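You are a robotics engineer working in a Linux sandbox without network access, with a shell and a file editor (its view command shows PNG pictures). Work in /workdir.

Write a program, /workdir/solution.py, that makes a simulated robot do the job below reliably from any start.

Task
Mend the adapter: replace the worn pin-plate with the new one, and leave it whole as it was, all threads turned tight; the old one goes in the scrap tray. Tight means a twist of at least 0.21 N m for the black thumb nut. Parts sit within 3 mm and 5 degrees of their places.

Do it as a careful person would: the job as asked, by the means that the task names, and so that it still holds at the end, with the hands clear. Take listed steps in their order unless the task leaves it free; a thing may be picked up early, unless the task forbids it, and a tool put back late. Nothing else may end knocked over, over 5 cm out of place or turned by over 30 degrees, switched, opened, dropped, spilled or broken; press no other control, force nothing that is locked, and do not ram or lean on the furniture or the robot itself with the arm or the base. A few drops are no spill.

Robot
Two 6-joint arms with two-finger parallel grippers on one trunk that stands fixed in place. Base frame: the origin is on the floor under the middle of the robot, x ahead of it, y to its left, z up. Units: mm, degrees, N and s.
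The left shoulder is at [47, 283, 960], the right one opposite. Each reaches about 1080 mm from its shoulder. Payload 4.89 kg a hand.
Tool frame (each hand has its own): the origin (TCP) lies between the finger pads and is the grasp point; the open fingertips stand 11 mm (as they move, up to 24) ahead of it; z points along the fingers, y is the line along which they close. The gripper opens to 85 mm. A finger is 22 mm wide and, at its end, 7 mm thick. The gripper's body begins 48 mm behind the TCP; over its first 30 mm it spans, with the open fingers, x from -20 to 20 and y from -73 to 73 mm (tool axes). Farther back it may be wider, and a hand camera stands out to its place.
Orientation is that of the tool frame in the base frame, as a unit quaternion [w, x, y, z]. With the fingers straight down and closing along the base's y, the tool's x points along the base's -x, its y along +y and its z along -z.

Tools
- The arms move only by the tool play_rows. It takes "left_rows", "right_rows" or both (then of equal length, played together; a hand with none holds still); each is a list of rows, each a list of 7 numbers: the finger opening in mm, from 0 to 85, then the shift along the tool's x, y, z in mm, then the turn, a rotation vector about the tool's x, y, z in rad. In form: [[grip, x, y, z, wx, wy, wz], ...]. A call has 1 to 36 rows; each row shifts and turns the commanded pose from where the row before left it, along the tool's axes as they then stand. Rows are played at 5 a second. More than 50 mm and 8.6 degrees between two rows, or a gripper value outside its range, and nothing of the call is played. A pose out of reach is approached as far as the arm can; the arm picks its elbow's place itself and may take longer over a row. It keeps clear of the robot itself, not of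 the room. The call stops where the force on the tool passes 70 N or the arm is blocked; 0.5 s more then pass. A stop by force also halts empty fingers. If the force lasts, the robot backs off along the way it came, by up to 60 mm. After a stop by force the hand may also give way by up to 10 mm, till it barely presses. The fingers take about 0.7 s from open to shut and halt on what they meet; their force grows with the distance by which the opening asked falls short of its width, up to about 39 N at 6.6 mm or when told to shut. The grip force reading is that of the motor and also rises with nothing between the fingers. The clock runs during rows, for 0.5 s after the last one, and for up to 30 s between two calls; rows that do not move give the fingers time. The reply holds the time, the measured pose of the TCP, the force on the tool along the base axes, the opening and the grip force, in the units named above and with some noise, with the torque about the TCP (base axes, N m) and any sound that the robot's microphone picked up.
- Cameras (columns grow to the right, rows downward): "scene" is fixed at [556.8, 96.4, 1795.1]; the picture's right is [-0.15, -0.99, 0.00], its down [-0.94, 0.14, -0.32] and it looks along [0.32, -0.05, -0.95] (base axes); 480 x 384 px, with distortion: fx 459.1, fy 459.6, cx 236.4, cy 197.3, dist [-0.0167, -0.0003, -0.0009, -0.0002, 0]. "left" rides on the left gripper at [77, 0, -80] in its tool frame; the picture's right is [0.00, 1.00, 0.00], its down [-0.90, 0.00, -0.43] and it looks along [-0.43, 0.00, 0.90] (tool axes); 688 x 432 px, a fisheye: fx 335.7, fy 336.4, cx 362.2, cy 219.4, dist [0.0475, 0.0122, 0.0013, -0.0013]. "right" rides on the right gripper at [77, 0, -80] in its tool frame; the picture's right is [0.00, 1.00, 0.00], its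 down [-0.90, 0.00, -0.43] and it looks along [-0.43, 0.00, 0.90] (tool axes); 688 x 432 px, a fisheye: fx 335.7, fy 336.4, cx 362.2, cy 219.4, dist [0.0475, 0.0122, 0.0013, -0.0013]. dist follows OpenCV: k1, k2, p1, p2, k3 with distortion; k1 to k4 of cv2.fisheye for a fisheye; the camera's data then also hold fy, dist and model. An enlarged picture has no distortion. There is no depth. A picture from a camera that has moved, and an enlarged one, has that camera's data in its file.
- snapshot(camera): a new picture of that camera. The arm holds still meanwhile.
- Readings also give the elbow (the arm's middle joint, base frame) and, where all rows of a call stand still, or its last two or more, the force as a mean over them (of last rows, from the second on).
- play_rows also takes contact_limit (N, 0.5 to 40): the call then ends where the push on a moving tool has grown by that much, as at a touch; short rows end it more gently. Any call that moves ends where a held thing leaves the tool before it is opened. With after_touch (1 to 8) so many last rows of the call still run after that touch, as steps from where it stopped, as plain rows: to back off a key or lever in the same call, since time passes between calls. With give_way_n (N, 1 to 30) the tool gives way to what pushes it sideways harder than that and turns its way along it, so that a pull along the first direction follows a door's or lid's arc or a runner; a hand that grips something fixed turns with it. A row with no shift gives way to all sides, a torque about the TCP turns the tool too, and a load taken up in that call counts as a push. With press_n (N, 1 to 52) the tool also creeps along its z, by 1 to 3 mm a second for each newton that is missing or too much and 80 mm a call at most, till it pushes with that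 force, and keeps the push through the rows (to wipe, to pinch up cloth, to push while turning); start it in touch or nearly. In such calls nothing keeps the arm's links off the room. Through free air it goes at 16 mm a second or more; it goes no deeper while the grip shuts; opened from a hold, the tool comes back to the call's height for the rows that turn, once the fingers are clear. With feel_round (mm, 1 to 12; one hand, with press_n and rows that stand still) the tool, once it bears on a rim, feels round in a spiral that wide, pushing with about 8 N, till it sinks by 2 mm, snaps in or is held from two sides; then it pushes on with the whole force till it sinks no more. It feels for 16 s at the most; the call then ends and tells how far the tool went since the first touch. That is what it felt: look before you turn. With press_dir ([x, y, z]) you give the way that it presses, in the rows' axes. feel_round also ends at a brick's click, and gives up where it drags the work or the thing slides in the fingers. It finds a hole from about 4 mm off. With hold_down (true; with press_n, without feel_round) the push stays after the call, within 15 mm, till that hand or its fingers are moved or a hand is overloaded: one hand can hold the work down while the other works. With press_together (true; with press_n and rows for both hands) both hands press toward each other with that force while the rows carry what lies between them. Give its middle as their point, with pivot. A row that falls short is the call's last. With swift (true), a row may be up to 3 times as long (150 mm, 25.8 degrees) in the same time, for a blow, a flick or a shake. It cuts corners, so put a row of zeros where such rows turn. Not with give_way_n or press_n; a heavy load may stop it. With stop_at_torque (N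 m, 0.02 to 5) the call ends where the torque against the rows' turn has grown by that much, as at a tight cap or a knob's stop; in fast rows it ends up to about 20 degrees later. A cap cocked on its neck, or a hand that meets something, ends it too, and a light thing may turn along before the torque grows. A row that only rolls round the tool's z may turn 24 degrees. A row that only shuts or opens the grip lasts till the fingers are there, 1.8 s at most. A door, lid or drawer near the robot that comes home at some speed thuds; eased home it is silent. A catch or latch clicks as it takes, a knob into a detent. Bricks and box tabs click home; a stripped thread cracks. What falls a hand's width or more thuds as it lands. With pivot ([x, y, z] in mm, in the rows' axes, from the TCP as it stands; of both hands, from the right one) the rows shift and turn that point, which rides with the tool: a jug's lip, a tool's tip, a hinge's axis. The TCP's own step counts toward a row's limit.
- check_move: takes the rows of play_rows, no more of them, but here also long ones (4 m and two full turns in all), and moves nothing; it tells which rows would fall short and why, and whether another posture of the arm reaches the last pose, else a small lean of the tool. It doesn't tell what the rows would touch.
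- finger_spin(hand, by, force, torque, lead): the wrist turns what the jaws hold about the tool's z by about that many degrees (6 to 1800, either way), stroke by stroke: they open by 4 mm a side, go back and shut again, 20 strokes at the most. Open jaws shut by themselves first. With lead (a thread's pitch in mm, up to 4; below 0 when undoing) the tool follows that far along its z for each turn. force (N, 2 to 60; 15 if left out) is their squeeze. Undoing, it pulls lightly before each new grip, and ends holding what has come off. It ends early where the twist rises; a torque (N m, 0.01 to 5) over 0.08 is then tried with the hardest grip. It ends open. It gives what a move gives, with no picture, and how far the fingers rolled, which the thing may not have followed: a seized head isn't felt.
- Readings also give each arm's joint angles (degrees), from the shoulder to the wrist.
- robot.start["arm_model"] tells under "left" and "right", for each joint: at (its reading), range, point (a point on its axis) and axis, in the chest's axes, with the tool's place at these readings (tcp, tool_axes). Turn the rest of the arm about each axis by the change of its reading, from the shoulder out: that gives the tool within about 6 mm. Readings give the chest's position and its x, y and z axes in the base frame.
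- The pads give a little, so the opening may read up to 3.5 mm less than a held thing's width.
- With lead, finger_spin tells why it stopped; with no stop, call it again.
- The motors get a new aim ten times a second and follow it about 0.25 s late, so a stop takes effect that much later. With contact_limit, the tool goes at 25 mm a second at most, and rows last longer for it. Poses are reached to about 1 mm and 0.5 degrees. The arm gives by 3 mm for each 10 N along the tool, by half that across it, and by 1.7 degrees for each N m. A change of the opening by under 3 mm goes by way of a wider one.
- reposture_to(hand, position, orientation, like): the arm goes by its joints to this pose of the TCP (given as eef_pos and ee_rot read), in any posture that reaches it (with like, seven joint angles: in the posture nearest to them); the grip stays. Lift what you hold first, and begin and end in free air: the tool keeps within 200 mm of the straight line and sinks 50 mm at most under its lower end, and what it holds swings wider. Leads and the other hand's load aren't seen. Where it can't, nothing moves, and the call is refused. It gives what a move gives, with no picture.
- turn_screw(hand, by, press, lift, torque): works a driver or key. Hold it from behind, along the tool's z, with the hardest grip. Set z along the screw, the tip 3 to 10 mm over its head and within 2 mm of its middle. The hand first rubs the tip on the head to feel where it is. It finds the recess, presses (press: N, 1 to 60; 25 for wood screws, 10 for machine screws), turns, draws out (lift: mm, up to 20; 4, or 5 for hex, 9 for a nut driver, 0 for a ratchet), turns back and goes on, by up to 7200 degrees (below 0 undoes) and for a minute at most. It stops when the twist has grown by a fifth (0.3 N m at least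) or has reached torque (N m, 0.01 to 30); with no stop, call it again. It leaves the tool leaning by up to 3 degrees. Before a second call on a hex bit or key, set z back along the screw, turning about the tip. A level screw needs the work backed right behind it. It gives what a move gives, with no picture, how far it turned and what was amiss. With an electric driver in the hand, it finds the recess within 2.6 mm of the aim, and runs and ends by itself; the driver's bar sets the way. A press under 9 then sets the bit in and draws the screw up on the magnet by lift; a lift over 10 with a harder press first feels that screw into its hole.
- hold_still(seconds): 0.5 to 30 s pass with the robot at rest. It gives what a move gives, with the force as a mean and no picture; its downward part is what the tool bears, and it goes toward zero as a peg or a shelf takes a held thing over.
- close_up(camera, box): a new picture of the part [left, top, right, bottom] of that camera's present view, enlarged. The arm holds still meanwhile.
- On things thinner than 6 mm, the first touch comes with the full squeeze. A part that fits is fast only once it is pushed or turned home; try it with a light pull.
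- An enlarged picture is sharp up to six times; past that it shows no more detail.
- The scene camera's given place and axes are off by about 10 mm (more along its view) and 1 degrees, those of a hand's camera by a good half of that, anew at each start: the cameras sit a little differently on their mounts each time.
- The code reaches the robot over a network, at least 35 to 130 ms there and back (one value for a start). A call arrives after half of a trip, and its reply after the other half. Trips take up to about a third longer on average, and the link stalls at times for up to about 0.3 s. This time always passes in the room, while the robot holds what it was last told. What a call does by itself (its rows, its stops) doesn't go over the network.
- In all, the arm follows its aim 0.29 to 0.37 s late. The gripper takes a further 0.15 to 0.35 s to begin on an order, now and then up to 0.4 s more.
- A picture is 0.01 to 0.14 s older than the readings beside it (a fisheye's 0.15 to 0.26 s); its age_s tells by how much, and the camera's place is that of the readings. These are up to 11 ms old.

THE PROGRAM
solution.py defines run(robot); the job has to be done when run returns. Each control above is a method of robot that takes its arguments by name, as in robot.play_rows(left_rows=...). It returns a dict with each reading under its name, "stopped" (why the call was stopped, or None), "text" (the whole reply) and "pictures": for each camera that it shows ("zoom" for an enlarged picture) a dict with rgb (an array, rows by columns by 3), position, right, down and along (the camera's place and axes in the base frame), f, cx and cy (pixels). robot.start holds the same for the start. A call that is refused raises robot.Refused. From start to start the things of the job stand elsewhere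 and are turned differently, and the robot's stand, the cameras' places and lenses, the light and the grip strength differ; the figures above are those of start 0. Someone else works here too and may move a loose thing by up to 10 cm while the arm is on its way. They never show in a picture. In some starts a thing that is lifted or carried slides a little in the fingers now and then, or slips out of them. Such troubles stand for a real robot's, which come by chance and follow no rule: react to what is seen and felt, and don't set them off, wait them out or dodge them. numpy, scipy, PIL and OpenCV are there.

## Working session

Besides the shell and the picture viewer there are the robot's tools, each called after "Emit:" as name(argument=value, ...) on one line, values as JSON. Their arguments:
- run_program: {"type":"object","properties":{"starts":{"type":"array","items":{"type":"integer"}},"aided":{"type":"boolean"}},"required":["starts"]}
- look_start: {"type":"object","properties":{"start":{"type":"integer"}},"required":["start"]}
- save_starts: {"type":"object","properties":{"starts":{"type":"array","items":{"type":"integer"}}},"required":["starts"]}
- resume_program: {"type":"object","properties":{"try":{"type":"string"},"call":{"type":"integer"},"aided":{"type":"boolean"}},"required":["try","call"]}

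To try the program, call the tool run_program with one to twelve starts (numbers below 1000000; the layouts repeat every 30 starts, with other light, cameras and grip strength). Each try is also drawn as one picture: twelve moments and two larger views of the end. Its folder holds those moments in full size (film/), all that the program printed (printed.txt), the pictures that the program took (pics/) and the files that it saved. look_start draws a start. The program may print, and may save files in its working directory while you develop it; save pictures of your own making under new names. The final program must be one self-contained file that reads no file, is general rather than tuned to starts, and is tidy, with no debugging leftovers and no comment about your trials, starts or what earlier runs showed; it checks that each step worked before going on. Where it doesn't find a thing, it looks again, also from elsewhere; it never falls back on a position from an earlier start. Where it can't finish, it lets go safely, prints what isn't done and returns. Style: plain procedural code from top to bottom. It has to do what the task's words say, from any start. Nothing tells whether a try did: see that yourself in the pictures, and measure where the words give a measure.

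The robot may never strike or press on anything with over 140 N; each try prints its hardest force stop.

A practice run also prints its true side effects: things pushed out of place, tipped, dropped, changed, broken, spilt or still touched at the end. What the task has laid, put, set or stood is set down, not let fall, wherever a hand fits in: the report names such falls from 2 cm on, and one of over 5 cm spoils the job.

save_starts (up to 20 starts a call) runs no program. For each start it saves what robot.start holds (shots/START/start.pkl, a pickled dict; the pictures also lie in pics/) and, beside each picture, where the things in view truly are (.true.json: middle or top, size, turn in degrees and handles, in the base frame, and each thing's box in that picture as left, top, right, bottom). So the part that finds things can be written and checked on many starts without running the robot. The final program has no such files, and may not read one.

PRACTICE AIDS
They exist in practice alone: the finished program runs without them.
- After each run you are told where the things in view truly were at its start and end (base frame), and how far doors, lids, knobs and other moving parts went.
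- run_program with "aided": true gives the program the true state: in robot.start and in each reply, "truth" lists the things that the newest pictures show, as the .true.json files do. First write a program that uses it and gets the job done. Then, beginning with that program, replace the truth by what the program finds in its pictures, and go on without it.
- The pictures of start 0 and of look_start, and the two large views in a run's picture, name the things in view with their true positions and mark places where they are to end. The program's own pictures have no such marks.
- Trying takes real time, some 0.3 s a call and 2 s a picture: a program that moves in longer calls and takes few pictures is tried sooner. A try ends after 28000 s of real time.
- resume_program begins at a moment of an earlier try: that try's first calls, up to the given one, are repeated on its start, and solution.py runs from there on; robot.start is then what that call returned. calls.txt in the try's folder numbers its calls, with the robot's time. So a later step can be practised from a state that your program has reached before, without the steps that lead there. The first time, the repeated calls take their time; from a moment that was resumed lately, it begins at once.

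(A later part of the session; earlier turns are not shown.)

```bash
cd /workdir; head -52 runs/005_start0/printed.txt
```

```text
go t 3.1 [798.8 250.8 899.3] yaw 89.84 z [-0.0042  0.0014] F [0.4, 0.6, -0.7] M [0.0, -0.01, -0.04] w 50.4 0.1 None []
zero [0, 0, 0] (0, 0, 0) -> [-0.1  0.4  0.1] [798.7 251.2 899.4] [ 0.08  0.24 -0.08] [2.7, 41.2, 0.0, 69.4, 110.4, 90.1, -87.3] 4.4
zero [0, 0, 0] (0, 0, 0) -> [ 0.   0.  -0.1] [798.7 251.2 899.3] [ 0.08  0.24 -0.08] [2.7, 41.2, 0.0, 69.4, 110.4, 90.1, -87.3] 5.7
zero [0, 0, 0] (0, 0, 0) -> [0. 0. 0.] [798.7 251.2 899.3] [ 0.08  0.24 -0.08] [2.7, 41.2, 0.0, 69.4, 110.4, 90.1, -87.3] 7.0
y [0, 0.2, 0] (0, 0, 0) -> [0. 0. 0.] [798.7 251.2 899.3] [ 0.08  0.24 -0.08] [2.7, 41.2, 0.0, 69.4, 110.4, 90.1, -87.3] 8.3
y [0, 0.2, 0] (0, 0, 0) -> [ 1.2 -0.5  1.1] [799.9 250.7 900.4] [ 0.08  0.24 -0.08] [2.7, 41.3, 0.0, 69.1, 110.2, 90.1, -87.3] 9.7
y [0, 0.2, 0] (0, 0, 0) -> [-0.1  0.3 -1.3] [799.8 251.  899.1] [ 0.08  0.24 -0.08] [2.7, 41.4, 0.0, 69.1, 110.3, 90.1, -87.3] 11.0
y [0, 0.2, 0] (0, 0, 0) -> [ 0.1 -0.1  1.1] [799.9 250.9 900.2] [ 0.08  0.24 -0.08] [2.7, 41.3, 0.0, 69.1, 110.2, 90.1, -87.3] 12.3
y [0, 0.2, 0] (0, 0, 0) -> [0. 0. 0.] [799.9 250.9 900.2] [ 0.08  0.24 -0.08] [2.7, 41.3, 0.0, 69.1, 110.2, 90.1, -87.3] 13.6
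y [0, 0.2, 0] (0, 0, 0) -> [0. 0. 0.] [799.9 250.9 900.2] [ 0.08  0.24 -0.08] [2.7, 41.3, 0.0, 69.1, 110.2, 90.1, -87.3] 14.9
y [0, 0.2, 0] (0, 0, 0) -> [0. 0. 0.] [799.9 250.9 900.2] [ 0.08  0.24 -0.08] [2.7, 41.3, 0.0, 69.1, 110.2, 90.1, -87.3] 16.2
y [0, 0.2, 0] (0, 0, 0) -> [0. 0. 0.] [799.9 250.9 900.2] [ 0.08  0.24 -0.08] [2.7, 41.3, 0.0, 69.1, 110.2, 90.1, -87.3] 17.5
y [0, -0.2, 0] (0, 0, 0) -> [0. 0. 0.] [799.9 250.9 900.2] [ 0.08  0.24 -0.08] [2.7, 41.3, 0.0, 69.1, 110.2, 90.1, -87.3] 18.8
y [0, -0.2, 0] (0, 0, 0) -> [0. 0. 0.] [799.9 250.9 900.2] [ 0.08  0.24 -0.08] [2.7, 41.3, 0.0, 69.1, 110.2, 90.1, -87.3] 20.1
y [0, -0.2, 0] (0, 0, 0) -> [0. 0. 0.] [799.9 250.9 900.2] [ 0.08  0.24 -0.08] [2.7, 41.3, 0.0, 69.1, 110.2, 90.1, -87.3] 21.4
y [0, -0.2, 0] (0, 0, 0) -> [-0.2 -1.   0. ] [799.7 249.9 900.2] [ 0.08  0.24 -0.08] [2.8, 41.3, 0.0, 69.1, 110.2, 90.1, -87.3] 22.8
y [0, -0.2, 0] (0, 0, 0) -> [0.  0.  0.1] [799.7 249.9 900.3] [ 0.08  0.24 -0.08] [2.8, 41.3, 0.0, 69.1, 110.2, 90.1, -87.3] 24.1
y [0, -0.2, 0] (0, 0, 0) -> [0. 0. 0.] [799.7 249.9 900.3] [ 0.08  0.24 -0.08] [2.8, 41.3, 0.0, 69.1, 110.2, 90.1, -87.3] 25.4
y [0, -0.2, 0] (0, 0, 0) -> [-0.1 -0.2 -1.1] [799.6 249.7 899.2] [ 0.08  0.24 -0.08] [2.8, 41.4, 0.0, 69.1, 110.3, 90.1, -87.3] 26.7
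y [0, -0.2, 0] (0, 0, 0) -> [-0.7 -0.2  0.9] [798.9 249.5 900.1] [ 0.08  0.24 -0.08] [2.9, 41.2, 0.0, 69.3, 110.3, 90.1, -87.2] 28.0
x [0.3, 0, 0] (0, 0, 0) -> [0. 0. 0.] [798.9 249.5 900.1] [ 0.08  0.24 -0.08] [2.9, 41.2, 0.0, 69.3, 110.3, 90.1, -87.2] 29.3
x [0.3, 0, 0] (0, 0, 0) -> [ 1.1 -0.3 -0.1] [800.  249.2 900. ] [ 0.08  0.24 -0.08] [2.9, 41.4, 0.0, 69.0, 110.2, 90.1, -87.2] 30.6
x [0.3, 0, 0] (0, 0, 0) -> [-0.2  1.1 -0.1] [799.8 250.3 899.9] [ 0.08  0.24 -0.08] [2.8, 41.4, 0.0, 69.0, 110.2, 90.1, -87.3] 31.9
x [0.3, 0, 0] (0, 0, 0) -> [ 1.2 -0.2 -0.1] [801.  250.1 899.8] [ 0.08  0.24 -0.08] [2.8, 41.5, 0.0, 68.8, 110.1, 90.1, -87.3] 33.2
x [-0.3, 0, 0] (0, 0, 0) -> [0. 0. 0.] [801.  250.1 899.8] [ 0.08  0.24 -0.08] [2.8, 41.5, 0.0, 68.8, 110.1, 90.1, -87.3] 34.5
x [-0.3, 0, 0] (0, 0, 0) -> [-0.9  0.1  0.4] [800.1 250.2 900.2] [ 0.08  0.24 -0.08] [2.8, 41.4, 0.0, 69.0, 110.2, 90.1, -87.3] 35.8
x [-0.3, 0, 0] (0, 0, 0) -> [ 0.   0.  -0.1] [800.1 250.2 900.1] [ 0.08  0.24 -0.08] [2.8, 41.4, 0.0, 69.0, 110.2, 90.1, -87.3] 37.1
x [-0.3, 0, 0] (0, 0, 0) -> [0.  0.1 0. ] [800.1 250.3 900.1] [ 0.08  0.24 -0.08] [2.8, 41.4, 0.0, 69.0, 110.2, 90.1, -87.3] 38.7
y [0, 2, 0] (0, 0, 0) -> [-0.8  2.1  0. ] [799.3 252.4 900.1] [ 0.08  0.24 -0.08] [2.6, 41.2, 0.0, 69.3, 110.3, 90.1, -87.4] 40.0
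y [0, 2, 0] (0, 0, 0) -> [0.3 2.1 0.1] [799.6 254.5 900.2] [ 0.08  0.24 -0.08] [2.5, 41.2, 0.0, 69.3, 110.3, 90.1, -87.6] 41.3
y [0, 2, 0] (0, 0, 0) -> [ 0.3  1.7 -0.1] [799.9 256.2 900.1] [ 0.08  0.24 -0.08] [2.3, 41.2, 0.0, 69.3, 110.3, 90.1, -87.7] 42.6
y [0, -2, 0] (0, 0, 0) -> [-0.2 -1.7  0.3] [799.7 254.5 900.4] [ 0.08  0.24 -0.08] [2.5, 41.2, 0.0, 69.3, 110.3, 90.1, -87.6] 43.9
y [0, -2, 0] (0, 0, 0) -> [-0.2 -2.2 -0.1] [799.5 252.3 900.3] [ 0.08  0.24 -0.08] [2.6, 41.2, 0.0, 69.3, 110.3, 90.1, -87.4] 45.2
y [0, -2, 0] (0, 0, 0) -> [ 0.6 -2.1 -0.1] [800.1 250.2 900.2] [ 0.08  0.24 -0.08] [2.8, 41.4, 0.0, 69.0, 110.2, 90.1, -87.3] 46.6
z [0, 0, -5] (0, 0, 0) -> [ 0.   0.  -5.1] [800.1 250.2 895.1] [ 0.08  0.24 -0.08] [2.8, 41.6, 0.0, 69.3, 110.8, 90.1, -87.3] 47.9
z [0, 0, -5] (0, 0, 0) -> [ 0.  -1.  -4.8] [800.1 249.2 890.3] [ 0.08  0.24 -0.08] [2.9, 41.9, 0.0, 69.6, 111.3, 90.1, -87.2] 49.2
z [0, 0, -5] (0, 0, 0) -> [-0.1  0.1 -5.3] [800.  249.3 885. ] [ 0.08  0.24 -0.08] [2.9, 42.2, 0.0, 70.0, 111.9, 90.1, -87.2] 50.5
z [0, 0, -5] (0, 0, 0) -> [ 0.1 -0.1 -5. ] [800.1 249.2 880. ] [ 0.08  0.24 -0.08] [2.9, 42.5, 0.0, 70.3, 112.5, 90.1, -87.2] 51.8
z [0, 0, -20] (0, 0, 0) -> [  0.    0.  -20.1] [800.1 249.2 859.9] [ 0.08  0.24 -0.08] [2.9, 43.6, 0.0, 71.4, 114.8, 90.1, -87.2] 53.9
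z [0, 0, -20] (0, 0, 0) -> [  0.2   0.2 -19.5] [800.3 249.4 840.4] [ 0.08  0.24 -0.08] [2.8, 44.8, 0.0, 72.3, 116.9, 90.1, -87.2] 56.0
z [0, 0, 20] (0, 0, 0) -> [-0.5  0.2 19.6] [799.8 249.6 860. ] [ 0.08  0.24 -0.08] [2.8, 43.5, 0.0, 71.4, 114.8, 90.1, -87.2] 58.1
z [0, 0, 20] (0, 0, 0) -> [-0.5  0.2 19.4] [799.3 249.8 879.4] [ 0.08  0.24 -0.08] [2.8, 42.4, 0.0, 70.4, 112.6, 90.1, -87.2] 60.3
zc [0, 0, -20] (0, 0, 0) -> [ -0.3  -0.1 -20.4] [799.  249.7 859. ] [ 0.08  0.24 -0.08] [2.8, 43.5, 0.0, 71.7, 115.0, 90.1, -87.2] 62.4
zc [0, 0, -20] (0, 0, 0) -> [  1.   -0.1 -18.9] [800.  249.6 840.1] [ 0.08  0.24 -0.08] [2.8, 44.8, 0.0, 72.3, 116.9, 90.1, -87.2] 64.5
r [0, 0, 0] (0, 0, 0.2) -> [0.  0.  0.1] [800.  249.6 840.2] [ 0.08  0.24 -0.08] [2.8, 44.8, 0.0, 72.3, 116.9, 90.1, -87.2] 65.8
r [0, 0, 0] (0, 0, 0.2) -> [0. 0. 0.] [800.  249.6 840.2] [0.08 0.24 0.4 ] [2.8, 44.8, 0.0, 72.3, 116.9, 90.1, -86.7] 67.1
r [0, 0, 0] (0, 0, 0.2) -> [0. 0. 0.] [800.  249.6 840.2] [0.08 0.24 0.4 ] [2.8, 44.8, 0.0, 72.3, 116.9, 90.1, -86.7] 68.4
r [0, 0, 0] (0, 0, -0.2) -> [0. 0. 0.] [800.  249.6 840.2] [0.08 0.24 0.4 ] [2.8, 44.8, 0.0, 72.3, 116.9, 90.1, -86.7] 69.7
r [0, 0, 0] (0, 0, -0.2) -> [ 0.   0.  -0.1] [800.  249.6 840.1] [0.08 0.24 0.4 ] [2.8, 44.8, 0.0, 72.3, 116.9, 90.1, -86.7] 71.0
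r [0, 0, 0] (0, 0, -0.2) -> [-0.9  0.2  0.1] [799.1 249.8 840.2] [ 0.08  0.24 -0.16] [2.8, 44.7, 0.0, 72.6, 117.1, 90.1, -87.2] 72.3
67.46262407302856
{'stopped': None, 'text': 'left hand would fall short: row 1 (row 1: joint 3 at its end (1 is at the shoulder); short by 237.0 mm and 0.0 degrees; no clear posture reaches the last pose from here)', 'left hand would fall short': 'row 1 (row 1: joint 3 at its end (1 is at the shoulder); short by 237.0 mm and 0.0 degrees; no clear posture reaches the last pose from here)', 'truth': [{'name': 'pin-plate', 'centre': [900.0, 374.0, 751.0], 'size': [140.0, 50.0, 22.0], 'yaw': 75.0, 'tilt': 0, 'foot_top_z': [740.0, 762.0]}, {'name': 'white guide plate', 'centre': [885.0, 105.0, 811.0], 'size': [140.0, 54.0, 18.0], 'yaw': -90.0, 'tilt': 0, 'foot_top_z': [802.0, 820.0]}, {'name': 'green reference board', 'centre': [885.0, 105.0, 819.0], 'size': [68.0, 44.0, 14.0], 'yaw': -90.0, 'tilt': 0, 'foot_top_z': [812.0, 826.0]}, {'name': 'red hold-down bridge', 'centre': [885.0, 105.0, 828.0], 'size': [140.0, 24.0, 32.0], 'yaw': -90.0, 'tilt': 0, 'foot_top_z': [812.0, 844.0]}, {'name': 'black thumb nut', 'centre': [885.0, 161.0, 852.0], 'size': [30.0, 30.0, 16.0], 'yaw': -90.0, 'tilt': 0, 'foot_top_z': [844.0, 860.0]}, {'name': 'black thumb nut', 'centre': [885.0, 49.0, 852.0], 'size': [30.0, 30.0, 16.0], 'yaw': -90.0, 'tilt': 0, 'foot_top_z': [844.0, 860.0]}, {'name': 'worn pin-plate', 'centre': [885.0, 105.0, 801.0], 'size': [140.0, 50.0, 22.0], 'yaw': -90.0, 'tilt': 0, 'foot_top_z': [790.0, 812.0]}, {'name': 'scrap tray', 'top': [895.0, -205.0, 744.0], 'size': [192.0, 112.0], 'yaw': -90.0}, {'name': 'adapter base', 'centre': [883.0, 105.0, 798.0], 'size': [180.0, 119.0, 115.0], 'yaw': -90.0, 'tilt': 0, 'foot_top_z': [740.0, 855.0]}, {'name':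 'adapter leaflet', 'centre': [1165.0, 88.0, 873.0], 'size': [420.0, 193.0, 265.0], 'yaw': -82.0, 'tilt': 0, 'foot_top_z': [740.0, 1005.0]}, {'name': 'carton of heat sleeves', 'centre': [1175.0, 425.0, 762.0], 'size': [100.0, 70.0, 45.0], 'yaw': -88.0, 'tilt': 0, 'foot_top_z': [740.0, 785.0]}], 'pictures': {}}
```

```bash
cd /workdir && cat > dev/base2.py <<'E'
import numpy as np, cv2, pickle, time
from scipy.spatial.transform import Rotation as Rot

S = {}

def rot_of(q):
    return Rot.from_quat([q[1], q[2], q[3], q[0]]).as_matrix()

def down(yaw):
    c, s = np.cos(np.radians(yaw)), np.sin(np.radians(yaw))
    return np.array([[c, s, 0], [s, -c, 0], [0, 0, -1.0]])

def pose(h='left'):
    r = S['r']
    return np.array(r[h + '_eef_pos'], float), rot_of(r[h + '_ee_rot'])

def init(robot):
    S['robot'] = robot; S['r'] = robot.start; S['t0'] = time.time()
    if 'left_eef_pos' not in robot.start: S['r'] = robot.hold_still(seconds=0.5)
    for h in ('left', 'right'):
        S[h] = pose(h); S[h + 'g'] = 0 if S['r'][h + '_gripper_force'] > 3 else min(85, S['r'][h + '_width'])

def play(rows, h='left', **kw):
    rows = [[float(x) for x in row] for row in rows]
    for i in range(0, len(rows), 36):
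        part = rows[i:i + 36]
        r = S['r'] = S['robot'].play_rows(**{h + '_rows': part}, **kw)
        S[h + 'g'] = part[-1][0]
        if r['stopped'] or 'press_n' in kw or 'give_way_n' in kw:
            S[h] = pose(h); break
        p, R = S[h]
        for row in part:
            p = p + R @ row[1:4]; R = R @ Rot.from_rotvec(row[4:7]).as_matrix()
        S[h] = p, R
    return r

def rows_to(p0, R0, p1, R1, grip, step=40.0, turn=8.0):
    rv = Rot.from_matrix(R0.T @ R1).as_rotvec()
    n = max(1, int(np.ceil(np.linalg.norm(p1 - p0) / step)), int(np.ceil(np.degrees(np.linalg.norm(rv)) / turn)))
    rows = []; R = R0
    for i in range(n):
        rows.append([grip, *(R.T @ (p1 - p0) / n), *(rv / n)])
        R = R @ Rot.from_rotvec(rv / n).as_matrix()
    return rows

def go(p, R=None, grip=None, step=40.0, h='left', still=0, **kw):
    p0, R0 = S[h]
    if R is None: R = R0
    if grip is None: grip = S[h + 'g']
    return play(rows_to(p0, R0, np.array(p, float), R, grip, step) + [[grip,0,0,0,0,0,0]] * still, h, **kw)

def grip(w, h='left'):
    return play([[w,0,0,0,0,0,0]] * 2, h)

def keep(name, r, cam):
    d = dict(r['pictures'][cam])
    d['read'] = {k: v for k, v in S['r'].items() if k not in ('pictures', 'arm_model')}
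    d['truth'] = r.get('truth')
    pickle.dump(d, open(name + '.pkl', 'wb'))

def zoom(name, box, h='left'):
    keep(name, S['robot'].close_up(camera=h, box=box), 'zoom')

def brief(tag, h='left', T=None):
    r = S['r']; p, R = pose(h)
    extra = [l for l in r['text'].split('\n') if not l.startswith(('left_', 'right_', 'chest', 'time', 'left joints', 'right joints'))]
    print(tag, 't', r['time'], '(%.0f)' % (time.time() - S['t0']), p, 'yaw %.2f' % np.degrees(np.arctan2(R[1,0], R[0,0])), 'z', np.round(R[:2,2],3), 'F', r[h+'_ft_force'], 'M', r[h+'_moment'], 'w', r[h+'_width'], r[h+'_gripper_force'], extra)
    if T:
        for t in r.get('truth', []):
            if any(n in t['name'] for n in T):
                print('   T', t['name'], t.get('centre', t.get('top')), t['yaw'], t.get('tilt'), t.get('foot_top_z'))
E
cat dev/base2.py > solution.py; cat >> solution.py <<'E'

def unscrew(x, y):
    go([x - 30, y, 905], down(180), 46)
    go([x, y, 895], down(180), 46)
    q6 = S['r']['left_joint angles'][6]
    a = -168 - q6
    n = int(np.ceil(abs(a) / 23.9))
    play([[46,0,0,0,0,0,-np.radians(a / n)]] * n); brief('wound'); print(S['r']['left_joint angles'])
    go([x, y, 871], step=8); brief('at nut')
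    for k in range(9):
        grip(0); brief('grip', T=['nut'])
        if k == 0:
            for j in range(6):
                play([[0,0,0,0,0,0,-np.radians(3.9)]] + [[0]*7]*2); brief(' first')
        play([[0,0,0,-1.25*23.8/360,0,0,-np.radians(23.8)]] * (13 if k == 0 else 14) + [[0]*7]*2); brief('stroke', T=['nut'])
        if k >= 4:
            play([[0,0,0,-2,0,0,0]] + [[0]*7]*3); brief('pull', T=['nut'])
            if S['r']['left_ft_force'][2] > -2.5: return
            play([[0,0,0,2,0,0,0]])
        play([[40,0,0,0,0,0,0]]*2 + [[40,0,0,0,0,0,np.radians(23.8)]] * 14); brief('back')

def turn_to(yaw):
    q = S['r']['left_joint angles']; p, R = pose()
    now = np.degrees(np.arctan2(R[1,0], R[0,0]))
    want = (q[6] + yaw - now + 180) % 360 - 180
    a = want - q[6]; n = int(np.ceil(abs(a) / 20)) + 1
    play([[S['leftg'],0,0,0,0,0,-np.radians(a / n)]] * n)

def put(x, y, z, yaw, w, T):
    p, _ = S['left']
    go([x, y, p[2]], down(yaw))
    go([x, y, z + 6], step=25); brief('above', T=T)
    go([x, y, z - 4], step=1, contact_limit=3); brief('put', T=T)
    grip(w); brief('open', T=T)
    go([x, y, z + 60], step=20, still=1); brief('up', T=T)

def run(robot):
    init(robot)
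    for y, py in ((161, 20), (49, -50)):
        unscrew(885, y)
        zoom('nut_off%d' % y, [282,240,442,400])
        go([885, y, 895], step=8); brief('lift', T=['nut'])
        turn_to(180)
        put(770, py, 767, 180, 46, ['nut'])
        zoom('nut_tab%d' % y, [282,140,442,300])
        go([770, py, 905])
    go([860, 105, 905], down(135), 60)
    go([885, 105, 905], down(90), 60, still=1)
    zoom('br0', [172,50,552,430])
    go([885, 105, 851], None, 45, step=15)
    grip(0); brief('grip bridge', T=['bridge'])
    zoom('br1', [192,90,532,430])
    go([885, 105, 866], step=4, contact_limit=15, still=2); brief('lift', T=['bridge', 'board'])
    go([885, 105, 902], step=4, contact_limit=15, still=2); brief('lift', T=['bridge', 'board'])
    zoom('br2', [192,90,532,430])
    put(690, 60, 779, 90, 50, ['bridge'])
    zoom('br3', [172,50,552,430])
    go([690, 60, 905])
    go([885, 105, 890], down(90), 85, still=1)
    zoom('g0', [192,50,532,390]); zoom('g0b', [292,150,432,290])
    go([885, 105, 890], down(180), 85, still=1)
    zoom('g0c', [202,60,522,380])
    go([885, 105, 890], down(90), 75, still=1)
    go([885, 105, 823.5], step=15)
    grip(0); brief('grip guide', T=['guide', 'board', 'worn'])
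    zoom('g1', [192,90,532,430])
    go([885, 105, 838], step=4, contact_limit=15, still=2); brief('lift', T=['guide', 'board', 'worn'])
    go([885, 105, 885], step=4, contact_limit=15, still=2); brief('lift', T=['guide', 'board', 'worn'])
    zoom('g2', [192,90,532,430])
    put(750, 280, 761.5, 90, 75, ['guide', 'board'])
    zoom('g3', [172,50,552,430])
    go([750, 280, 890])
    go([885, 105, 890], down(90), 85, still=1)
    zoom('w0', [192,50,532,390])
    go([885, 105, 812], None, 75, step=15)
    grip(0); brief('grip worn', T=['worn'])
    zoom('w1', [192,90,532,430])
    go([885, 105, 885], step=4, contact_limit=15, still=2); brief('lift', T=['worn'])
    zoom('w2', [192,90,532,430])
    put(690, -120, 762, 90, 75, ['worn'])
    zoom('w3', [172,50,552,430])
    go([690, -120, 890])
    go([885, 105, 890], down(90), 85, still=1)
    zoom('b0', [192,50,532,390])
    go([885, 105, 890], down(180), 85, still=1)
    zoom('b1', [202,60,522,380])
    go([810,105,900], down(180))
    R = Rot.from_euler('y', -35, degrees=True).as_matrix() @ down(180)
    go([830,161,860], R, 85, still=1)
    zoom('b2', [262,170,462,370])
    go([830,49,860], R, 85, still=1)
    zoom('b3', [262,170,462,370])
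    go([810,105,920], down(180))
    brief('end', T=['plate', 'nut', 'board', 'bridge'])
E
```

```text
(no output)
```

Emit:
run_program(starts=[0], aided=true)

```text
start 0: the program ran to its end; ended at 287 s after 149 calls; force stops 0; side effects: none; picture: runs/006_start0/film.png
truly, at the start (base frame, mm): pin-plate middle [900.0, 374.0, 751.0], turned 75.0 degrees; white guide plate middle [885.0, 105.0, 811.0], turned -90.0 degrees; green reference board middle [885.0, 105.0, 819.0], turned -90.0 degrees; red hold-down bridge middle [885.0, 105.0, 828.0], turned -90.0 degrees; black thumb nut middle [885.0, 161.0, 852.0], turned -90.0 degrees; black thumb nut middle [885.0, 49.0, 852.0], turned -90.0 degrees; worn pin-plate middle [885.0, 105.0, 801.0], turned -90.0 degrees; scrap tray top [895.0, -205.0, 744.0], turned -90.0 degrees
truly, at the end (base frame, mm): pin-plate middle [900.0, 374.0, 751.0], turned 75.0 degrees; white guide plate middle [750.0, 281.0, 749.0], turned -90.0 degrees; green reference board middle [750.0, 281.0, 757.0], turned -90.0 degrees; red hold-down bridge middle [690.0, 60.0, 756.0], turned -90.0 degrees; black thumb nut middle [771.0, 20.0, 748.0], turned -73.0 degrees; black thumb nut middle [769.0, -50.0, 748.0], turned -67.0 degrees; worn pin-plate middle [703.0, -104.0, 751.0], turned -90.0 degrees; scrap tray top [895.0, -205.0, 744.0], turned -90.0 degrees; adapter base middle [917.0, 136.0, 798.0], turned -65.0 degrees; scrap tray middle [895.0, -205.0, 757.0], turned -90.0 degrees; adapter leaflet middle [1165.0, 88.0, 873.0], turned -82.0 degrees
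.0, 758.0]
   T green reference board [750.0, 281.0, 757.0] -90.0 0 [750.0, 764.0]
open t 249.1 (521) [750.5 280.4 760.6] yaw 90.16 z [ 0.    -0.003] F [0.2, 0.3, 0.7] M [0.01, 0.02, 0.03] w 75.4 0.1 []
   T white guide plate [750.0, 281.0, 749.0] -90.0 0 [740.0, 758.0]
   T green reference board [750.0, 281.0, 757.0] -90.0 0 [750.0, 764.0]
up t 250.8 (522) [749.2 279.8 821.4] yaw 90.08 z [ 0.    -0.003] F [0.2, -0.5, 0.3] M [-0.02, 0.0, 0.02] w 75.4 0.1 []
   T white guide plate [750.0, 281.0, 749.0] -90.0 0 [740.0, 758.0]
   T green reference board [750.0, 281.0, 757.0] -90.0 0 [750.0, 764.0]
grip worn t 258.3 (534) [885.7 104.7 810.8] yaw 90.16 z [-0.006  0.003] F [0.9, 0.5, 0.5] M [0.13, 0.0, 0.02] w 50.1 38.6 []
   T worn pin-plate [885.0, 105.0, 801.0] -90.0 0 [790.0, 812.0]
lift t 263.3 (544) [885.8 104.5 883.4] yaw 90.16 z [-0.004  0.001] F [0.4, 0.6, -1.6] M [-0.01, -0.04, 0.02] w 50.1 38.2 []
   T worn pin-plate [886.0, 105.0, 873.0] -90.0 0 [862.0, 884.0]
above t 267.4 (552) [ 702.5 -104.4  765.4] yaw 90.16 z [-0.006  0.003] F [0.2, -0.1, -1.2] M [-0.01, -0.01, 0.0] w 50.1 38.1 []
   T worn pin-plate [702.0, -104.0, 755.0] -90.0 0 [744.0, 766.0]
put t 269.7 (555) [ 702.9 -105.   761. ] yaw 90.16 z [-0.004  0.001] F [-0.2, 0.7, 1.0] M [-0.03, -0.04, 0.01] w 50.1 38.3 ["stopped in row 9 (left hand): the force on the tool changed by as much as was asked; the commanded pose now lies on the row's line, as far along as the tool got"]
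   T worn pin-plate [703.0, -104.0, 751.0] -90.0 0 [740.0, 762.0]
open t 271.4 (558) [ 702.9 -105.   761. ] yaw 90.16 z [-0.004  0.001] F [-0.7, -0.1, -0.4] M [-0.04, 0.04, -0.05] w 75.2 0.1 []
   T worn pin-plate [703.0, -104.0, 751.0] -90.0 0 [740.0, 762.0]
up t 273.1 (559) [ 688.8 -119.9  821.8] yaw 90.08 z [-0.001  0.001] F [-0.5, -0.3, 0.1] M [-0.01, 0.0, -0.04] w 75.2 0.1 []
   T worn pin-plate [703.0, -104.0, 751.0] -90.0 0 [740.0, 762.0]
end t 286.6 (581) [811.  105.7 875.3] yaw -180.00 z [ 0.006 -0.002] F [0.5, 0.8, 0.4] M [0.01, 0.01, 0.02] w 85.5 0.0 []
   T pin-plate [900.0, 374.0, 751.0] 75.0 0 [740.0, 762.0]
   T white guide plate [750.0, 281.0, 749.0] -90.0 0 [740.0, 758.0]
   T green reference board [750.0, 281.0, 757.0] -90.0 0 [750.0, 764.0]
   T red hold-down bridge [690.0, 60.0, 756.0] -90.0 0 [740.0, 772.0]
   T black thumb nut [771.0, 20.0, 748.0] -73.0 0 [740.0, 756.0]
   T black thumb nut [769.0, -50.0, 748.0] -67.0 0 [740.0, 756.0]
   T worn pin-plate [703.0, -104.0, 751.0] -90.0 0 [740.0, 762.0]
```

```bash
cd /workdir; cat runs/006_start0/printed.txt | awk 'NR<62 || NR>95' | cut -c1-220
```

```text
wound t 6.1 (5) [884.9 161.3 894.4] yaw 3.55 z [-0.002  0.004] F [0.3, 0.5, -0.2] M [-0.01, -0.02, 0.02] w 46.4 0.1 []
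[8.6, 59.2, 0.0, 36.9, 95.9, 90.2, -167.9]
at nut t 7.4 (7) [884.7 161.  869.9] yaw 3.67 z [-0.002  0.004] F [0.2, -0.1, -0.7] M [0.01, 0.01, 0.01] w 46.4 0.0 []
grip t 8.9 (11) [884.8 160.8 870.3] yaw 3.67 z [-0.002  0.004] F [0.9, -1.2, 0.7] M [-0.04, -0.01, -0.02] w 30.0 38.7 []
   T black thumb nut [885.0, 161.0, 852.0] -90.0 0 [844.0, 860.0]
   T black thumb nut [885.0, 49.0, 852.0] -90.0 0 [844.0, 860.0]
 first t 10.2 (15) [884.8 160.8 870.3] yaw 7.34 z [-0.002  0.004] F [0.3, -3.6, 0.4] M [0.06, 0.02, -0.03] w 30.0 38.6 []
 first t 11.6 (19) [884.8 160.8 870.3] yaw 11.36 z [-0.004  0.002] F [-1.1, -3.9, 0.2] M [0.03, 0.03, -0.04] w 30.0 38.9 []
 first t 12.9 (24) [884.7 160.8 870.3] yaw 15.06 z [0.002 0.002] F [1.0, -3.5, -0.3] M [0.02, 0.16, -0.08] w 30.0 38.7 []
 first t 14.2 (28) [884.7 160.8 870.3] yaw 19.23 z [-0.     0.002] F [-3.5, -1.8, 0.9] M [0.02, -0.01, -0.05] w 30.0 38.7 []
 first t 16.4 (36) [884.7 160.7 870.4] yaw 22.96 z [-0.002  0.002] F [-0.3, -0.7, -2.1] M [0.02, -0.01, -0.06] w 30.0 39.1 []
 first t 17.7 (41) [884.8 160.7 870.4] yaw 26.82 z [-0.004  0.001] F [-5.1, -0.9, -2.7] M [0.08, 0.01, -0.01] w 30.0 38.8 []
stroke t 21.4 (55) [884.7 161.3 871.4] yaw -23.54 z [-0.002  0.002] F [-0.3, -0.7, -2.6] M [0.04, -0.05, -0.03] w 30.0 38.0 []
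   T black thumb nut [885.0, 161.0, 853.0] -118.0 0 [845.0, 861.0]
   T black thumb nut [885.0, 49.0, 852.0] -90.0 0 [844.0, 860.0]
back t 25.5 (59) [884.6 161.8 873.3] yaw 2.86 z [-0.002  0.002] F [-0.6, 0.5, -0.2] M [-0.04, 0.03, 0.01] w 40.2 0.1 []
grip t 27.1 (62) [884.7 161.  873.4] yaw 2.86 z [-0.002 -0.   ] F [0.0, -3.3, -0.3] M [-0.09, -0.01, -0.05] w 30.2 38.4 []
   T black thumb nut [885.0, 161.0, 853.0] -118.0 0 [845.0, 861.0]
   T black thumb nut [885.0, 49.0, 852.0] -90.0 0 [844.0, 860.0]
stroke t 31.0 (73) [884.8 161.2 874.6] yaw -23.65 z [-0.002  0.   ] F [-0.9, -3.5, -0.3] M [0.16, -0.07, -0.04] w 30.2 38.9 []
   T black thumb nut [885.0, 161.0, 854.0] -144.0 0 [846.0, 862.0]
   T black thumb nut [885.0, 49.0, 852.0] -90.0 0 [844.0, 860.0]
back t 35.3 (77) [884.1 161.8 874.6] yaw 2.98 z [0. 0.] F [0.8, 0.6, 0.1] M [0.02, 0.01, 0.01] w 39.8 0.0 []
grip t 37.0 (80) [884.  161.2 874.7] yaw 2.86 z [ 0.    -0.004] F [0.3, -2.5, 0.6] M [-0.06, 0.01, -0.02] w 29.9 39.1 []
   T black thumb nut [885.0, 161.0, 854.0] -144.0 0 [846.0, 862.0]
   T black thumb nut [885.0, 49.0, 852.0] -90.0 0 [844.0, 860.0]
stroke t 40.9 (89) [884.4 161.2 875.9] yaw -23.54 z [-0.005 -0.003] F [-3.7, 1.2, 0.5] M [-0.07, 0.05, -0.03] w 29.9 38.2 []
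   T black thumb nut [885.0, 161.0, 855.0] -171.0 0 [847.0, 863.0]
   T black thumb nut [885.0, 49.0, 852.0] -90.0 0 [844.0, 860.0]
back t 45.6 (92) [884.8 161.2 875.7] yaw 2.98 z [-0.     0.004] F [-0.4, -0.8, 0.9] M [-0.06, -0.04, 0.03] w 39.4 0.1 []
grip t 47.1 (95) [884.7 160.8 875.9] yaw 2.98 z [-0.     0.002] F [0.9, -2.3, 0.8] M [-0.06, 0.0, 0.01] w 29.6 38.7 []
   T black thumb nut [885.0, 161.0, 855.0] -170.0 0 [847.0, 863.0]
   T black thumb nut [885.0, 49.0, 852.0] -90.0 0 [844.0, 860.0]
stroke t 51.0 (102) [884.8 161.1 876.9] yaw -23.43 z [-0.002  0.002] F [-1.3, -2.8, -0.9] M [-0.01, -0.03, -0.04] w 29.6 38.7 []
   T black thumb nut [885.0, 161.0, 857.0] 163.0 0 [849.0, 865.0]
   T black thumb nut [885.0, 49.0, 852.0] -90.0 0 [844.0, 860.0]
back t 56.5 (107) [885.1 161.4 875.9] yaw 3.32 z [-0.004 -0.   ] F [0.0, -0.2, -0.2] M [-0.03, 0.02, 0.03] w 40.4 0.2 []
grip t 58.0 (109) [885.1 161.1 875.9] yaw 3.32 z [-0.004 -0.   ] F [-0.2, -1.4, 0.6] M [-0.02, -0.03, -0.04] w 29.5 39.0 []
   T black thumb nut [885.0, 161.0, 857.0] 163.0 0 [849.0, 865.0]
   T black thumb nut [885.0, 49.0, 852.0] -90.0 0 [844.0, 860.0]
stroke t 61.9 (118) [884.8 161.3 877.3] yaw -23.65 z [-0.005 -0.005] F [-0.8, 0.3, -0.2] M [-0.24, 0.08, -0.04] w 29.5 38.8 []
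   T black thumb nut [885.0, 161.0, 858.0] 136.0 0 [850.0, 866.0]
   T black thumb nut [885.0, 49.0, 852.0] -90.0 0 [844.0, 860.0]
pull t 63.4 (124) [884.8 161.2 877.3] yaw -23.65 z [-0.003 -0.004] F [-0.7, -0.3, -5.4] M [-0.22, 0.01, -0.05] w 29.5 38.7 []
   T black thumb nut [885.0, 161.0, 858.0] 137.0 0 [850.0, 866.0]
   T black thumb nut [885.0, 49.0, 852.0] -90.0 0 [844.0, 860.0]
back t 68.6 (130) [884.9 161.4 877.8] yaw 2.98 z [0. 0.] F [0.4, -0.5, -0.3] M [0.0, 0.01, -0.01] w 40.2 0.1 []
grip t 70.3 (134) [885.  161.3 877.9] yaw 2.98 z [ 0.    -0.002] F [0.4, -0.8, 0.8] M [-0.04, -0.01, -0.02] w 29.2 38.7 []
   T black thumb nut [885.0, 161.0, 858.0] 137.0 0 [850.0, 866.0]
   T black thumb nut [885.0, 49.0, 852.0] -90.0 0 [844.0, 860.0]
stroke t 74.2 (144) [885.1 161.2 879.1] yaw -23.65 z [ 0.002 -0.   ] F [0.1, -0.9, -0.1] M [0.02, 0.01, -0.01] w 29.2 38.8 []
   T black thumb nut [885.0, 161.0, 859.0] 110.0 0 [851.0, 867.0]
   T black thumb nut [885.0, 49.0, 852.0] -90.0 0 [844.0, 860.0]
pull t 75.8 (149) [885.  161.2 879.1] yaw -23.77 z [0.004 0.001] F [3.4, -2.8, -2.8] M [0.02, -0.11, 0.01] w 29.2 39.1 []
   T black thumb nut [885.0, 161.0, 859.0] 110.0 0 [851.0, 867.0]
   T black thumb nut [885.0, 49.0, 852.0] -90.0 0 [844.0, 860.0]
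back t 81.0 (155) [885.1 162.4 879.3] yaw 2.98 z [-0.004  0.002] F [-0.4, 1.0, 0.0] M [0.0, 0.01, 0.03] w 40.1 0.0 []
grip t 82.7 (160) [885.1 161.1 879.3] yaw 2.98 z [-0.002 -0.002] F [0.1, -1.9, 0.7] M [-0.05, 0.02, 0.02] w 29.4 38.9 []
   T black thumb nut [885.0, 161.0, 859.0] 110.0 0 [851.0, 867.0]
   T black thumb nut [885.0, 49.0, 852.0] -90.0 0 [844.0, 860.0]
stroke t 86.6 (172) [885.5 161.3 880.5] yaw -23.90 z [-0.002 -0.002] F [-0.5, -0.5, 0.7] M [-0.01, 0.02, 0.01] w 29.4 39.0 []
   T black thumb nut [885.0, 49.0, 853.0] -117.0 0 [845.0, 861.0]
back t 126.3 (244) [884.7  49.1 873. ] yaw -4.24 z [0.    0.002] F [0.4, 0.7, 0.7] M [0.03, 0.0, 0.01] w 39.4 0.1 []
grip t 127.8 (248) [884.8  49.  873.7] yaw -4.36 z [ 0. -0.] F [-0.2, -1.1, 1.2] M [0.02, 0.0, -0.04] w 29.4 39.0 []
   T black thumb nut [771.0, 20.0, 748.0] -73.0 0 [740.0, 756.0]
   T black thumb nut [885.0, 49.0, 853.0] -117.0 0 [845.0, 861.0]
stroke t 131.7 (259) [885.   49.  874.9] yaw -30.85 z [-0.006 -0.   ] F [0.3, 3.0, 1.3] M [-0.25, 0.11, 0.0] w 29.4 38.8 []
   T black thumb nut [771.0, 20.0, 748.0] -73.0 0 [740.0, 756.0]
   T black thumb nut [885.0, 49.0, 854.0] -143.0 0 [846.0, 862.0]
back t 135.8 (263) [884.5  49.1 874.3] yaw -4.36 z [0.    0.004] F [-0.4, -0.1, 0.4] M [-0.02, 0.04, -0.03] w 40.4 0.0 []
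grip t 137.3 (267) [885.4  49.  874.1] yaw -4.36 z [-0.002  0.006] F [1.3, -0.6, -0.1] M [0.11, 0.02, -0.07] w 29.2 39.3 []
   T black thumb nut [771.0, 20.0, 748.0] -73.0 0 [740.0, 756.0]
   T black thumb nut [885.0, 49.0, 854.0] -143.0 0 [846.0, 862.0]
stroke t 141.2 (280) [885.3  48.7 875. ] yaw -30.85 z [ 0. -0.] F [3.8, -0.5, 0.3] M [0.02, -0.08, -0.01] w 29.2 38.4 []
   T black thumb nut [771.0, 20.0, 748.0] -73.0 0 [740.0, 756.0]
   T black thumb nut [885.0, 49.0, 855.0] -169.0 0 [847.0, 863.0]
back t 146.0 (286) [884.6  48.9 875.4] yaw -4.36 z [-0.002  0.002] F [-0.5, 0.0, 0.3] M [-0.01, 0.0, -0.01] w 39.8 0.1 []
grip t 147.5 (291) [884.7  49.  875.3] yaw -4.36 z [-0.002  0.002] F [-0.1, 0.4, 0.8] M [0.0, -0.01, -0.04] w 28.8 38.4 []
   T black thumb nut [771.0, 20.0, 748.0] -73.0 0 [740.0, 756.0]
   T black thumb nut [885.0, 49.0, 855.0] -169.0 0 [847.0, 863.0]
stroke t 151.4 (304) [884.6  49.2 876.4] yaw -31.21 z [-0.001  0.002] F [-0.4, -0.2, 0.7] M [-0.02, 0.0, 0.01] w 28.8 38.9 []
   T black thumb nut [771.0, 20.0, 748.0] -73.0 0 [740.0, 756.0]
   T black thumb nut [885.0, 49.0, 857.0] 164.0 0 [849.0, 865.0]
back t 155.7 (308) [884.3  48.7 876.8] yaw -4.36 z [0.002 0.006] F [-0.5, 0.2, 0.0] M [0.0, -0.01, 0.0] w 39.9 0.0 []
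grip t 157.3 (312) [884.4  49.  876.9] yaw -4.36 z [0.002 0.006] F [1.3, 0.5, 0.8] M [0.01, -0.03, 0.03] w 29.3 38.9 []
   T black thumb nut [771.0, 20.0, 748.0] -73.0 0 [740.0, 756.0]
   T black thumb nut [885.0, 49.0, 857.0] 164.0 0 [849.0, 865.0]
stroke t 161.2 (325) [884.5  49.  878.1] yaw -31.21 z [-0.     0.006] F [-1.3, 2.0, 0.6] M [0.11, -0.09, -0.02] w 29.3 38.4 []
   T black thumb nut [771.0, 20.0, 748.0] -73.0 0 [740.0, 756.0]
   T black thumb nut [885.0, 49.0, 858.0] 137.0 0 [850.0, 866.0]
pull t 162.8 (329) [884.5  49.  878.2] yaw -30.96 z [0.002 0.008] F [0.7, 2.9, -3.9] M [0.14, -0.09, 0.0] w 29.3 39.0 []
   T black thumb nut [771.0, 20.0, 748.0] -73.0 0 [740.0, 756.0]
   T black thumb nut [885.0, 49.0, 858.0] 137.0 0 [850.0, 866.0]
back t 168.0 (336) [884.2  48.7 878.3] yaw -4.24 z [0.    0.002] F [0.5, 0.0, 0.6] M [0.0, -0.01, 0.02] w 40.0 0.1 []
grip t 169.7 (339) [884.5  49.  878.7] yaw -4.24 z [0.    0.004] F [-0.3, 0.1, 0.1] M [0.03, -0.07, -0.02] w 29.6 38.9 []
   T black thumb nut [771.0, 20.0, 748.0] -73.0 0 [740.0, 756.0]
   T black thumb nut [885.0, 49.0, 858.0] 137.0 0 [850.0, 866.0]
stroke t 173.6 (351) [884.4  49.2 880. ] yaw -30.96 z [0.001 0.004] F [-0.7, 2.5, 0.0] M [0.07, -0.08, 0.01] w 29.6 38.7 []
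   T black thumb nut [771.0, 20.0, 748.0] -73.0 0 [740.0, 756.0]
   T black thumb nut [885.0, 49.0, 859.0] 110.0 0 [851.0, 867.0]
pull t 175.1 (356) [884.4  49.2 880. ] yaw -31.21 z [0.002 0.006] F [-0.1, 0.9, -5.9] M [0.11, -0.07, 0.02] w 29.6 38.6 []
   T black thumb nut [771.0, 20.0, 748.0] -73.0 0 [740.0, 756.0]
   T black thumb nut [885.0, 49.0, 859.0] 109.0 0 [851.0, 867.0]
back t 180.2 (363) [884.7  48.4 879.4] yaw -4.36 z [-0.002  0.002] F [-0.4, -0.6, -0.5] M [0.02, 0.01, 0.06] w 40.4 0.0 []
grip t 181.7 (367) [884.8  48.9 879.6] yaw -4.36 z [0.    0.004] F [0.1, 1.3, 0.4] M [0.04, -0.03, 0.01] w 29.8 38.6 []
   T black thumb nut [771.0, 20.0, 748.0] -73.0 0 [740.0, 756.0]
   T black thumb nut [885.0, 49.0, 859.0] 109.0 0 [851.0, 867.0]
stroke t 185.6 (380) [884.4  48.8 880.3] yaw -31.21 z [-0.003  0.005] F [-0.6, -0.6, 0.5] M [0.0, 0.0, -0.01] w 29.8 39.1 []
   T black thumb nut [771.0, 20.0, 748.0] -73.0 0 [740.0, 756.0]
   T black thumb nut [885.0, 49.0, 859.0] 82.0 0 [851.0, 868.0]
pull t 187.1 (384) [884.6  49.1 882.2] yaw -31.21 z [-0.003  0.005] F [-0.8, 0.0, -0.7] M [0.0, 0.03, 0.01] w 29.8 38.9 []
   T black thumb nut [771.0, 20.0, 748.0] -73.0 0 [740.0, 756.0]
   T black thumb nut [885.0, 49.0, 861.0] 82.0 0 [853.0, 870.0]
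lift t 188.3 (388) [884.8  47.7 897.2] yaw -31.21 z [-0.003  0.005] F [0.4, -0.6, -0.4] M [0.01, 0.02, 0.02] w 29.8 38.7 []
   T black thumb nut [771.0, 20.0, 748.0] -73.0 0 [740.0, 756.0]
   T black thumb nut [885.0, 48.0, 876.0] 82.0 0 [868.0, 884.0]
above t 194.3 (398) [769.2 -50.2 773.8] yaw 179.89 z [0.    0.002] F [1.2, 0.3, -0.4] M [-0.01, -0.02, 0.03] w 29.8 38.8 []
   T black thumb nut [771.0, 20.0, 748.0] -73.0 0 [740.0, 756.0]
   T black thumb nut [769.0, -50.0, 753.0] -67.0 0 [745.0, 761.0]
put t 196.7 (402) [768.9 -49.7 768.8] yaw 180.00 z [0.    0.002] F [0.2, -0.1, 0.6] M [-0.02, -0.01, -0.01] w 29.8 38.9 ["stopped in row 9 (left hand): the force on the tool changed by as much as was asked; the commanded
   T black thumb nut [771.0, 20.0, 748.0] -73.0 0 [740.0, 756.0]
   T black thumb nut [769.0, -50.0, 748.0] -67.0 0 [740.0, 756.0]
open t 198.2 (404) [768.9 -49.7 768.8] yaw 180.00 z [0.    0.002] F [-0.3, 0.7, 0.6] M [-0.02, 0.04, -0.02] w 46.4 0.0 []
   T black thumb nut [771.0, 20.0, 748.0] -73.0 0 [740.0, 756.0]
   T black thumb nut [769.0, -50.0, 748.0] -67.0 0 [740.0, 756.0]
up t 199.8 (406) [770.5 -50.5 827.2] yaw 180.00 z [0.    0.002] F [-0.3, 0.5, 0.5] M [0.01, -0.01, -0.02] w 46.4 0.1 []
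   T black thumb nut [771.0, 20.0, 748.0] -73.0 0 [740.0, 756.0]
   T black thumb nut [769.0, -50.0, 748.0] -67.0 0 [740.0, 756.0]
grip bridge t 208.2 (422) [885.2 104.4 851.6] yaw 89.84 z [-0.003 -0.003] F [0.0, -0.8, -0.8] M [-0.02, -0.02, 0.0] w 24.1 38.7 []
   T red hold-down bridge [885.0, 105.0, 828.0] -90.0 0 [812.0, 844.0]
lift t 210.2 (430) [885.7 104.8 866.3] yaw 89.84 z [-0.003 -0.003] F [0.0, -0.3, -0.7] M [0.02, 0.03, -0.01] w 24.1 39.0 []
   T green reference board [885.0, 105.0, 819.0] -90.0 0 [812.0, 826.0]
   T red hold-down bridge [886.0, 105.0, 843.0] -90.0 0 [827.0, 859.0]
lift t 213.3 (436) [884.8 104.1 901.7] yaw 89.84 z [-0.003 -0.003] F [-0.8, 0.4, -1.4] M [0.0, -0.02, 0.04] w 24.1 38.4 []
   T green reference board [885.0, 105.0, 819.0] -90.0 0 [812.0, 826.0]
   T red hold-down bridge [885.0, 105.0, 878.0] -90.0 0 [862.0, 894.0]
above t 217.0 (444) [688.6  60.1 785.6] yaw 89.84 z [-0.003 -0.003] F [-0.4, -1.2, -1.1] M [0.02, -0.02, 0.02] w 24.1 38.6 []
   T red hold-down bridge [688.0, 61.0, 758.0] -90.0 0 [741.0, 774.0]
put t 218.4 (446) [689.7  59.6 784.2] yaw 89.84 z [-0.001 -0.001] F [0.8, -0.1, -0.6] M [0.05, -0.04, -0.03] w 24.1 39.0 ["stopped in row 4 (left hand): the force on the tool changed by as much as was asked; the commande
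   T red hold-down bridge [690.0, 60.0, 756.0] -90.0 0 [740.0, 772.0]
open t 220.1 (448) [689.7  59.6 784.2] yaw 89.84 z [-0.001 -0.001] F [-0.1, -0.7, -0.6] M [-0.01, -0.02, 0.01] w 50.5 0.1 []
   T red hold-down bridge [690.0, 60.0, 756.0] -90.0 0 [740.0, 772.0]
up t 221.6 (450) [692.8  59.5 838.9] yaw 89.84 z [-0.001 -0.001] F [-0.2, 0.9, 0.1] M [0.02, -0.02, 0.02] w 50.5 0.1 []
   T red hold-down bridge [690.0, 60.0, 756.0] -90.0 0 [740.0, 772.0]
grip guide t 235.8 (474) [885.5 104.5 822.6] yaw 90.16 z [ 0.    -0.003] F [0.3, 0.6, 1.0] M [0.01, 0.01, 0.04] w 54.0 38.5 []
   T white guide plate [886.0, 105.0, 811.0] -90.0 0 [802.0, 820.0]
   T green reference board [885.0, 105.0, 819.0] -90.0 0 [812.0, 826.0]
   T worn pin-plate [885.0, 105.0, 801.0] -90.0 0 [790.0, 812.0]
lift t 237.8 (483) [885.6 105.1 836.6] yaw 90.00 z [ 0.    -0.003] F [-0.6, 0.5, -0.6] M [0.01, 0.03, -0.09] w 54.0 38.3 []
   T white guide plate [886.0, 106.0, 825.0] -90.0 0 [816.0, 834.0]
   T green reference board [886.0, 106.0, 833.0] -90.0 0 [826.0, 840.0]
   T worn pin-plate [885.0, 105.0, 801.0] -90.0 0 [790.0, 812.0]
lift t 241.3 (494) [885.9 105.1 883.9] yaw 90.16 z [ 0.    -0.003] F [-0.7, -0.2, -0.9] M [-0.01, 0.0, 0.03] w 54.0 38.4 []
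   T white guide plate [886.0, 106.0, 872.0] -90.0 0 [863.0, 881.0]
   T green reference board [886.0, 106.0, 880.0] -90.0 0 [873.0, 887.0]
   T worn pin-plate [885.0, 105.0, 801.0] -90.0 0 [790.0, 812.0]
above t 245.0 (510) [751.2 279.4 767.5] yaw 90.08 z [ 0.001 -0.001] F [-0.1, -0.1, -1.2] M [0.02, 0.0, -0.03] w 54.0 38.8 []
   T white guide plate [751.0, 280.0, 756.0] -90.0 0 [747.0, 765.0]
   T green reference board [751.0, 280.0, 764.0] -90.0 0 [757.0, 771.0]
put t 247.6 (518) [750.4 280.5 760.6] yaw 90.16 z [ 0.    -0.003] F [-0.7, 0.8, 0.8] M [-0.11, -0.05, -0.05] w 54.0 39.3 ["stopped in row 10 (left hand): the force on the tool changed by as much as was asked; the command
   T white guide plate [750.0, 281.0, 749.0] -90.0 0 [740.0, 758.0]
   T green reference board [750.0, 281.0, 757.0] -90.0 0 [750.0, 764.0]
open t 249.1 (521) [750.5 280.4 760.6] yaw 90.16 z [ 0.    -0.003] F [0.2, 0.3, 0.7] M [0.01, 0.02, 0.03] w 75.4 0.1 []
   T white guide plate [750.0, 281.0, 749.0] -90.0 0 [740.0, 758.0]
   T green reference board [750.0, 281.0, 757.0] -90.0 0 [750.0, 764.0]
up t 250.8 (522) [749.2 279.8 821.4] yaw 90.08 z [ 0.    -0.003] F [0.2, -0.5, 0.3] M [-0.02, 0.0, 0.02] w 75.4 0.1 []
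   T white guide plate [750.0, 281.0, 749.0] -90.0 0 [740.0, 758.0]
   T green reference board [750.0, 281.0, 757.0] -90.0 0 [750.0, 764.0]
grip worn t 258.3 (534) [885.7 104.7 810.8] yaw 90.16 z [-0.006  0.003] F [0.9, 0.5, 0.5] M [0.13, 0.0, 0.02] w 50.1 38.6 []
   T worn pin-plate [885.0, 105.0, 801.0] -90.0 0 [790.0, 812.0]
lift t 263.3 (544) [885.8 104.5 883.4] yaw 90.16 z [-0.004  0.001] F [0.4, 0.6, -1.6] M [-0.01, -0.04, 0.02] w 50.1 38.2 []
   T worn pin-plate [886.0, 105.0, 873.0] -90.0 0 [862.0, 884.0]
above t 267.4 (552) [ 702.5 -104.4  765.4] yaw 90.16 z [-0.006  0.003] F [0.2, -0.1, -1.2] M [-0.01, -0.01, 0.0] w 50.1 38.1 []
   T worn pin-plate [702.0, -104.0, 755.0] -90.0 0 [744.0, 766.0]
put t 269.7 (555) [ 702.9 -105.   761. ] yaw 90.16 z [-0.004  0.001] F [-0.2, 0.7, 1.0] M [-0.03, -0.04, 0.01] w 50.1 38.3 ["stopped in row 9 (left hand): the force on the tool changed by as much as was asked; the comman
   T worn pin-plate [703.0, -104.0, 751.0] -90.0 0 [740.0, 762.0]
open t 271.4 (558) [ 702.9 -105.   761. ] yaw 90.16 z [-0.004  0.001] F [-0.7, -0.1, -0.4] M [-0.04, 0.04, -0.05] w 75.2 0.1 []
   T worn pin-plate [703.0, -104.0, 751.0] -90.0 0 [740.0, 762.0]
up t 273.1 (559) [ 688.8 -119.9  821.8] yaw 90.08 z [-0.001  0.001] F [-0.5, -0.3, 0.1] M [-0.01, 0.0, -0.04] w 75.2 0.1 []
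   T worn pin-plate [703.0, -104.0, 751.0] -90.0 0 [740.0, 762.0]
end t 286.6 (581) [811.  105.7 875.3] yaw -180.00 z [ 0.006 -0.002] F [0.5, 0.8, 0.4] M [0.01, 0.01, 0.02] w 85.5 0.0 []
   T pin-plate [900.0, 374.0, 751.0] 75.0 0 [740.0, 762.0]
   T white guide plate [750.0, 281.0, 749.0] -90.0 0 [740.0, 758.0]
   T green reference board [750.0, 281.0, 757.0] -90.0 0 [750.0, 764.0]
   T red hold-down bridge [690.0, 60.0, 756.0] -90.0 0 [740.0, 772.0]
   T black thumb nut [771.0, 20.0, 748.0] -73.0 0 [740.0, 756.0]
   T black thumb nut [769.0, -50.0, 748.0] -67.0 0 [740.0, 756.0]
   T worn pin-plate [703.0, -104.0, 751.0] -90.0 0 [740.0, 762.0]
```

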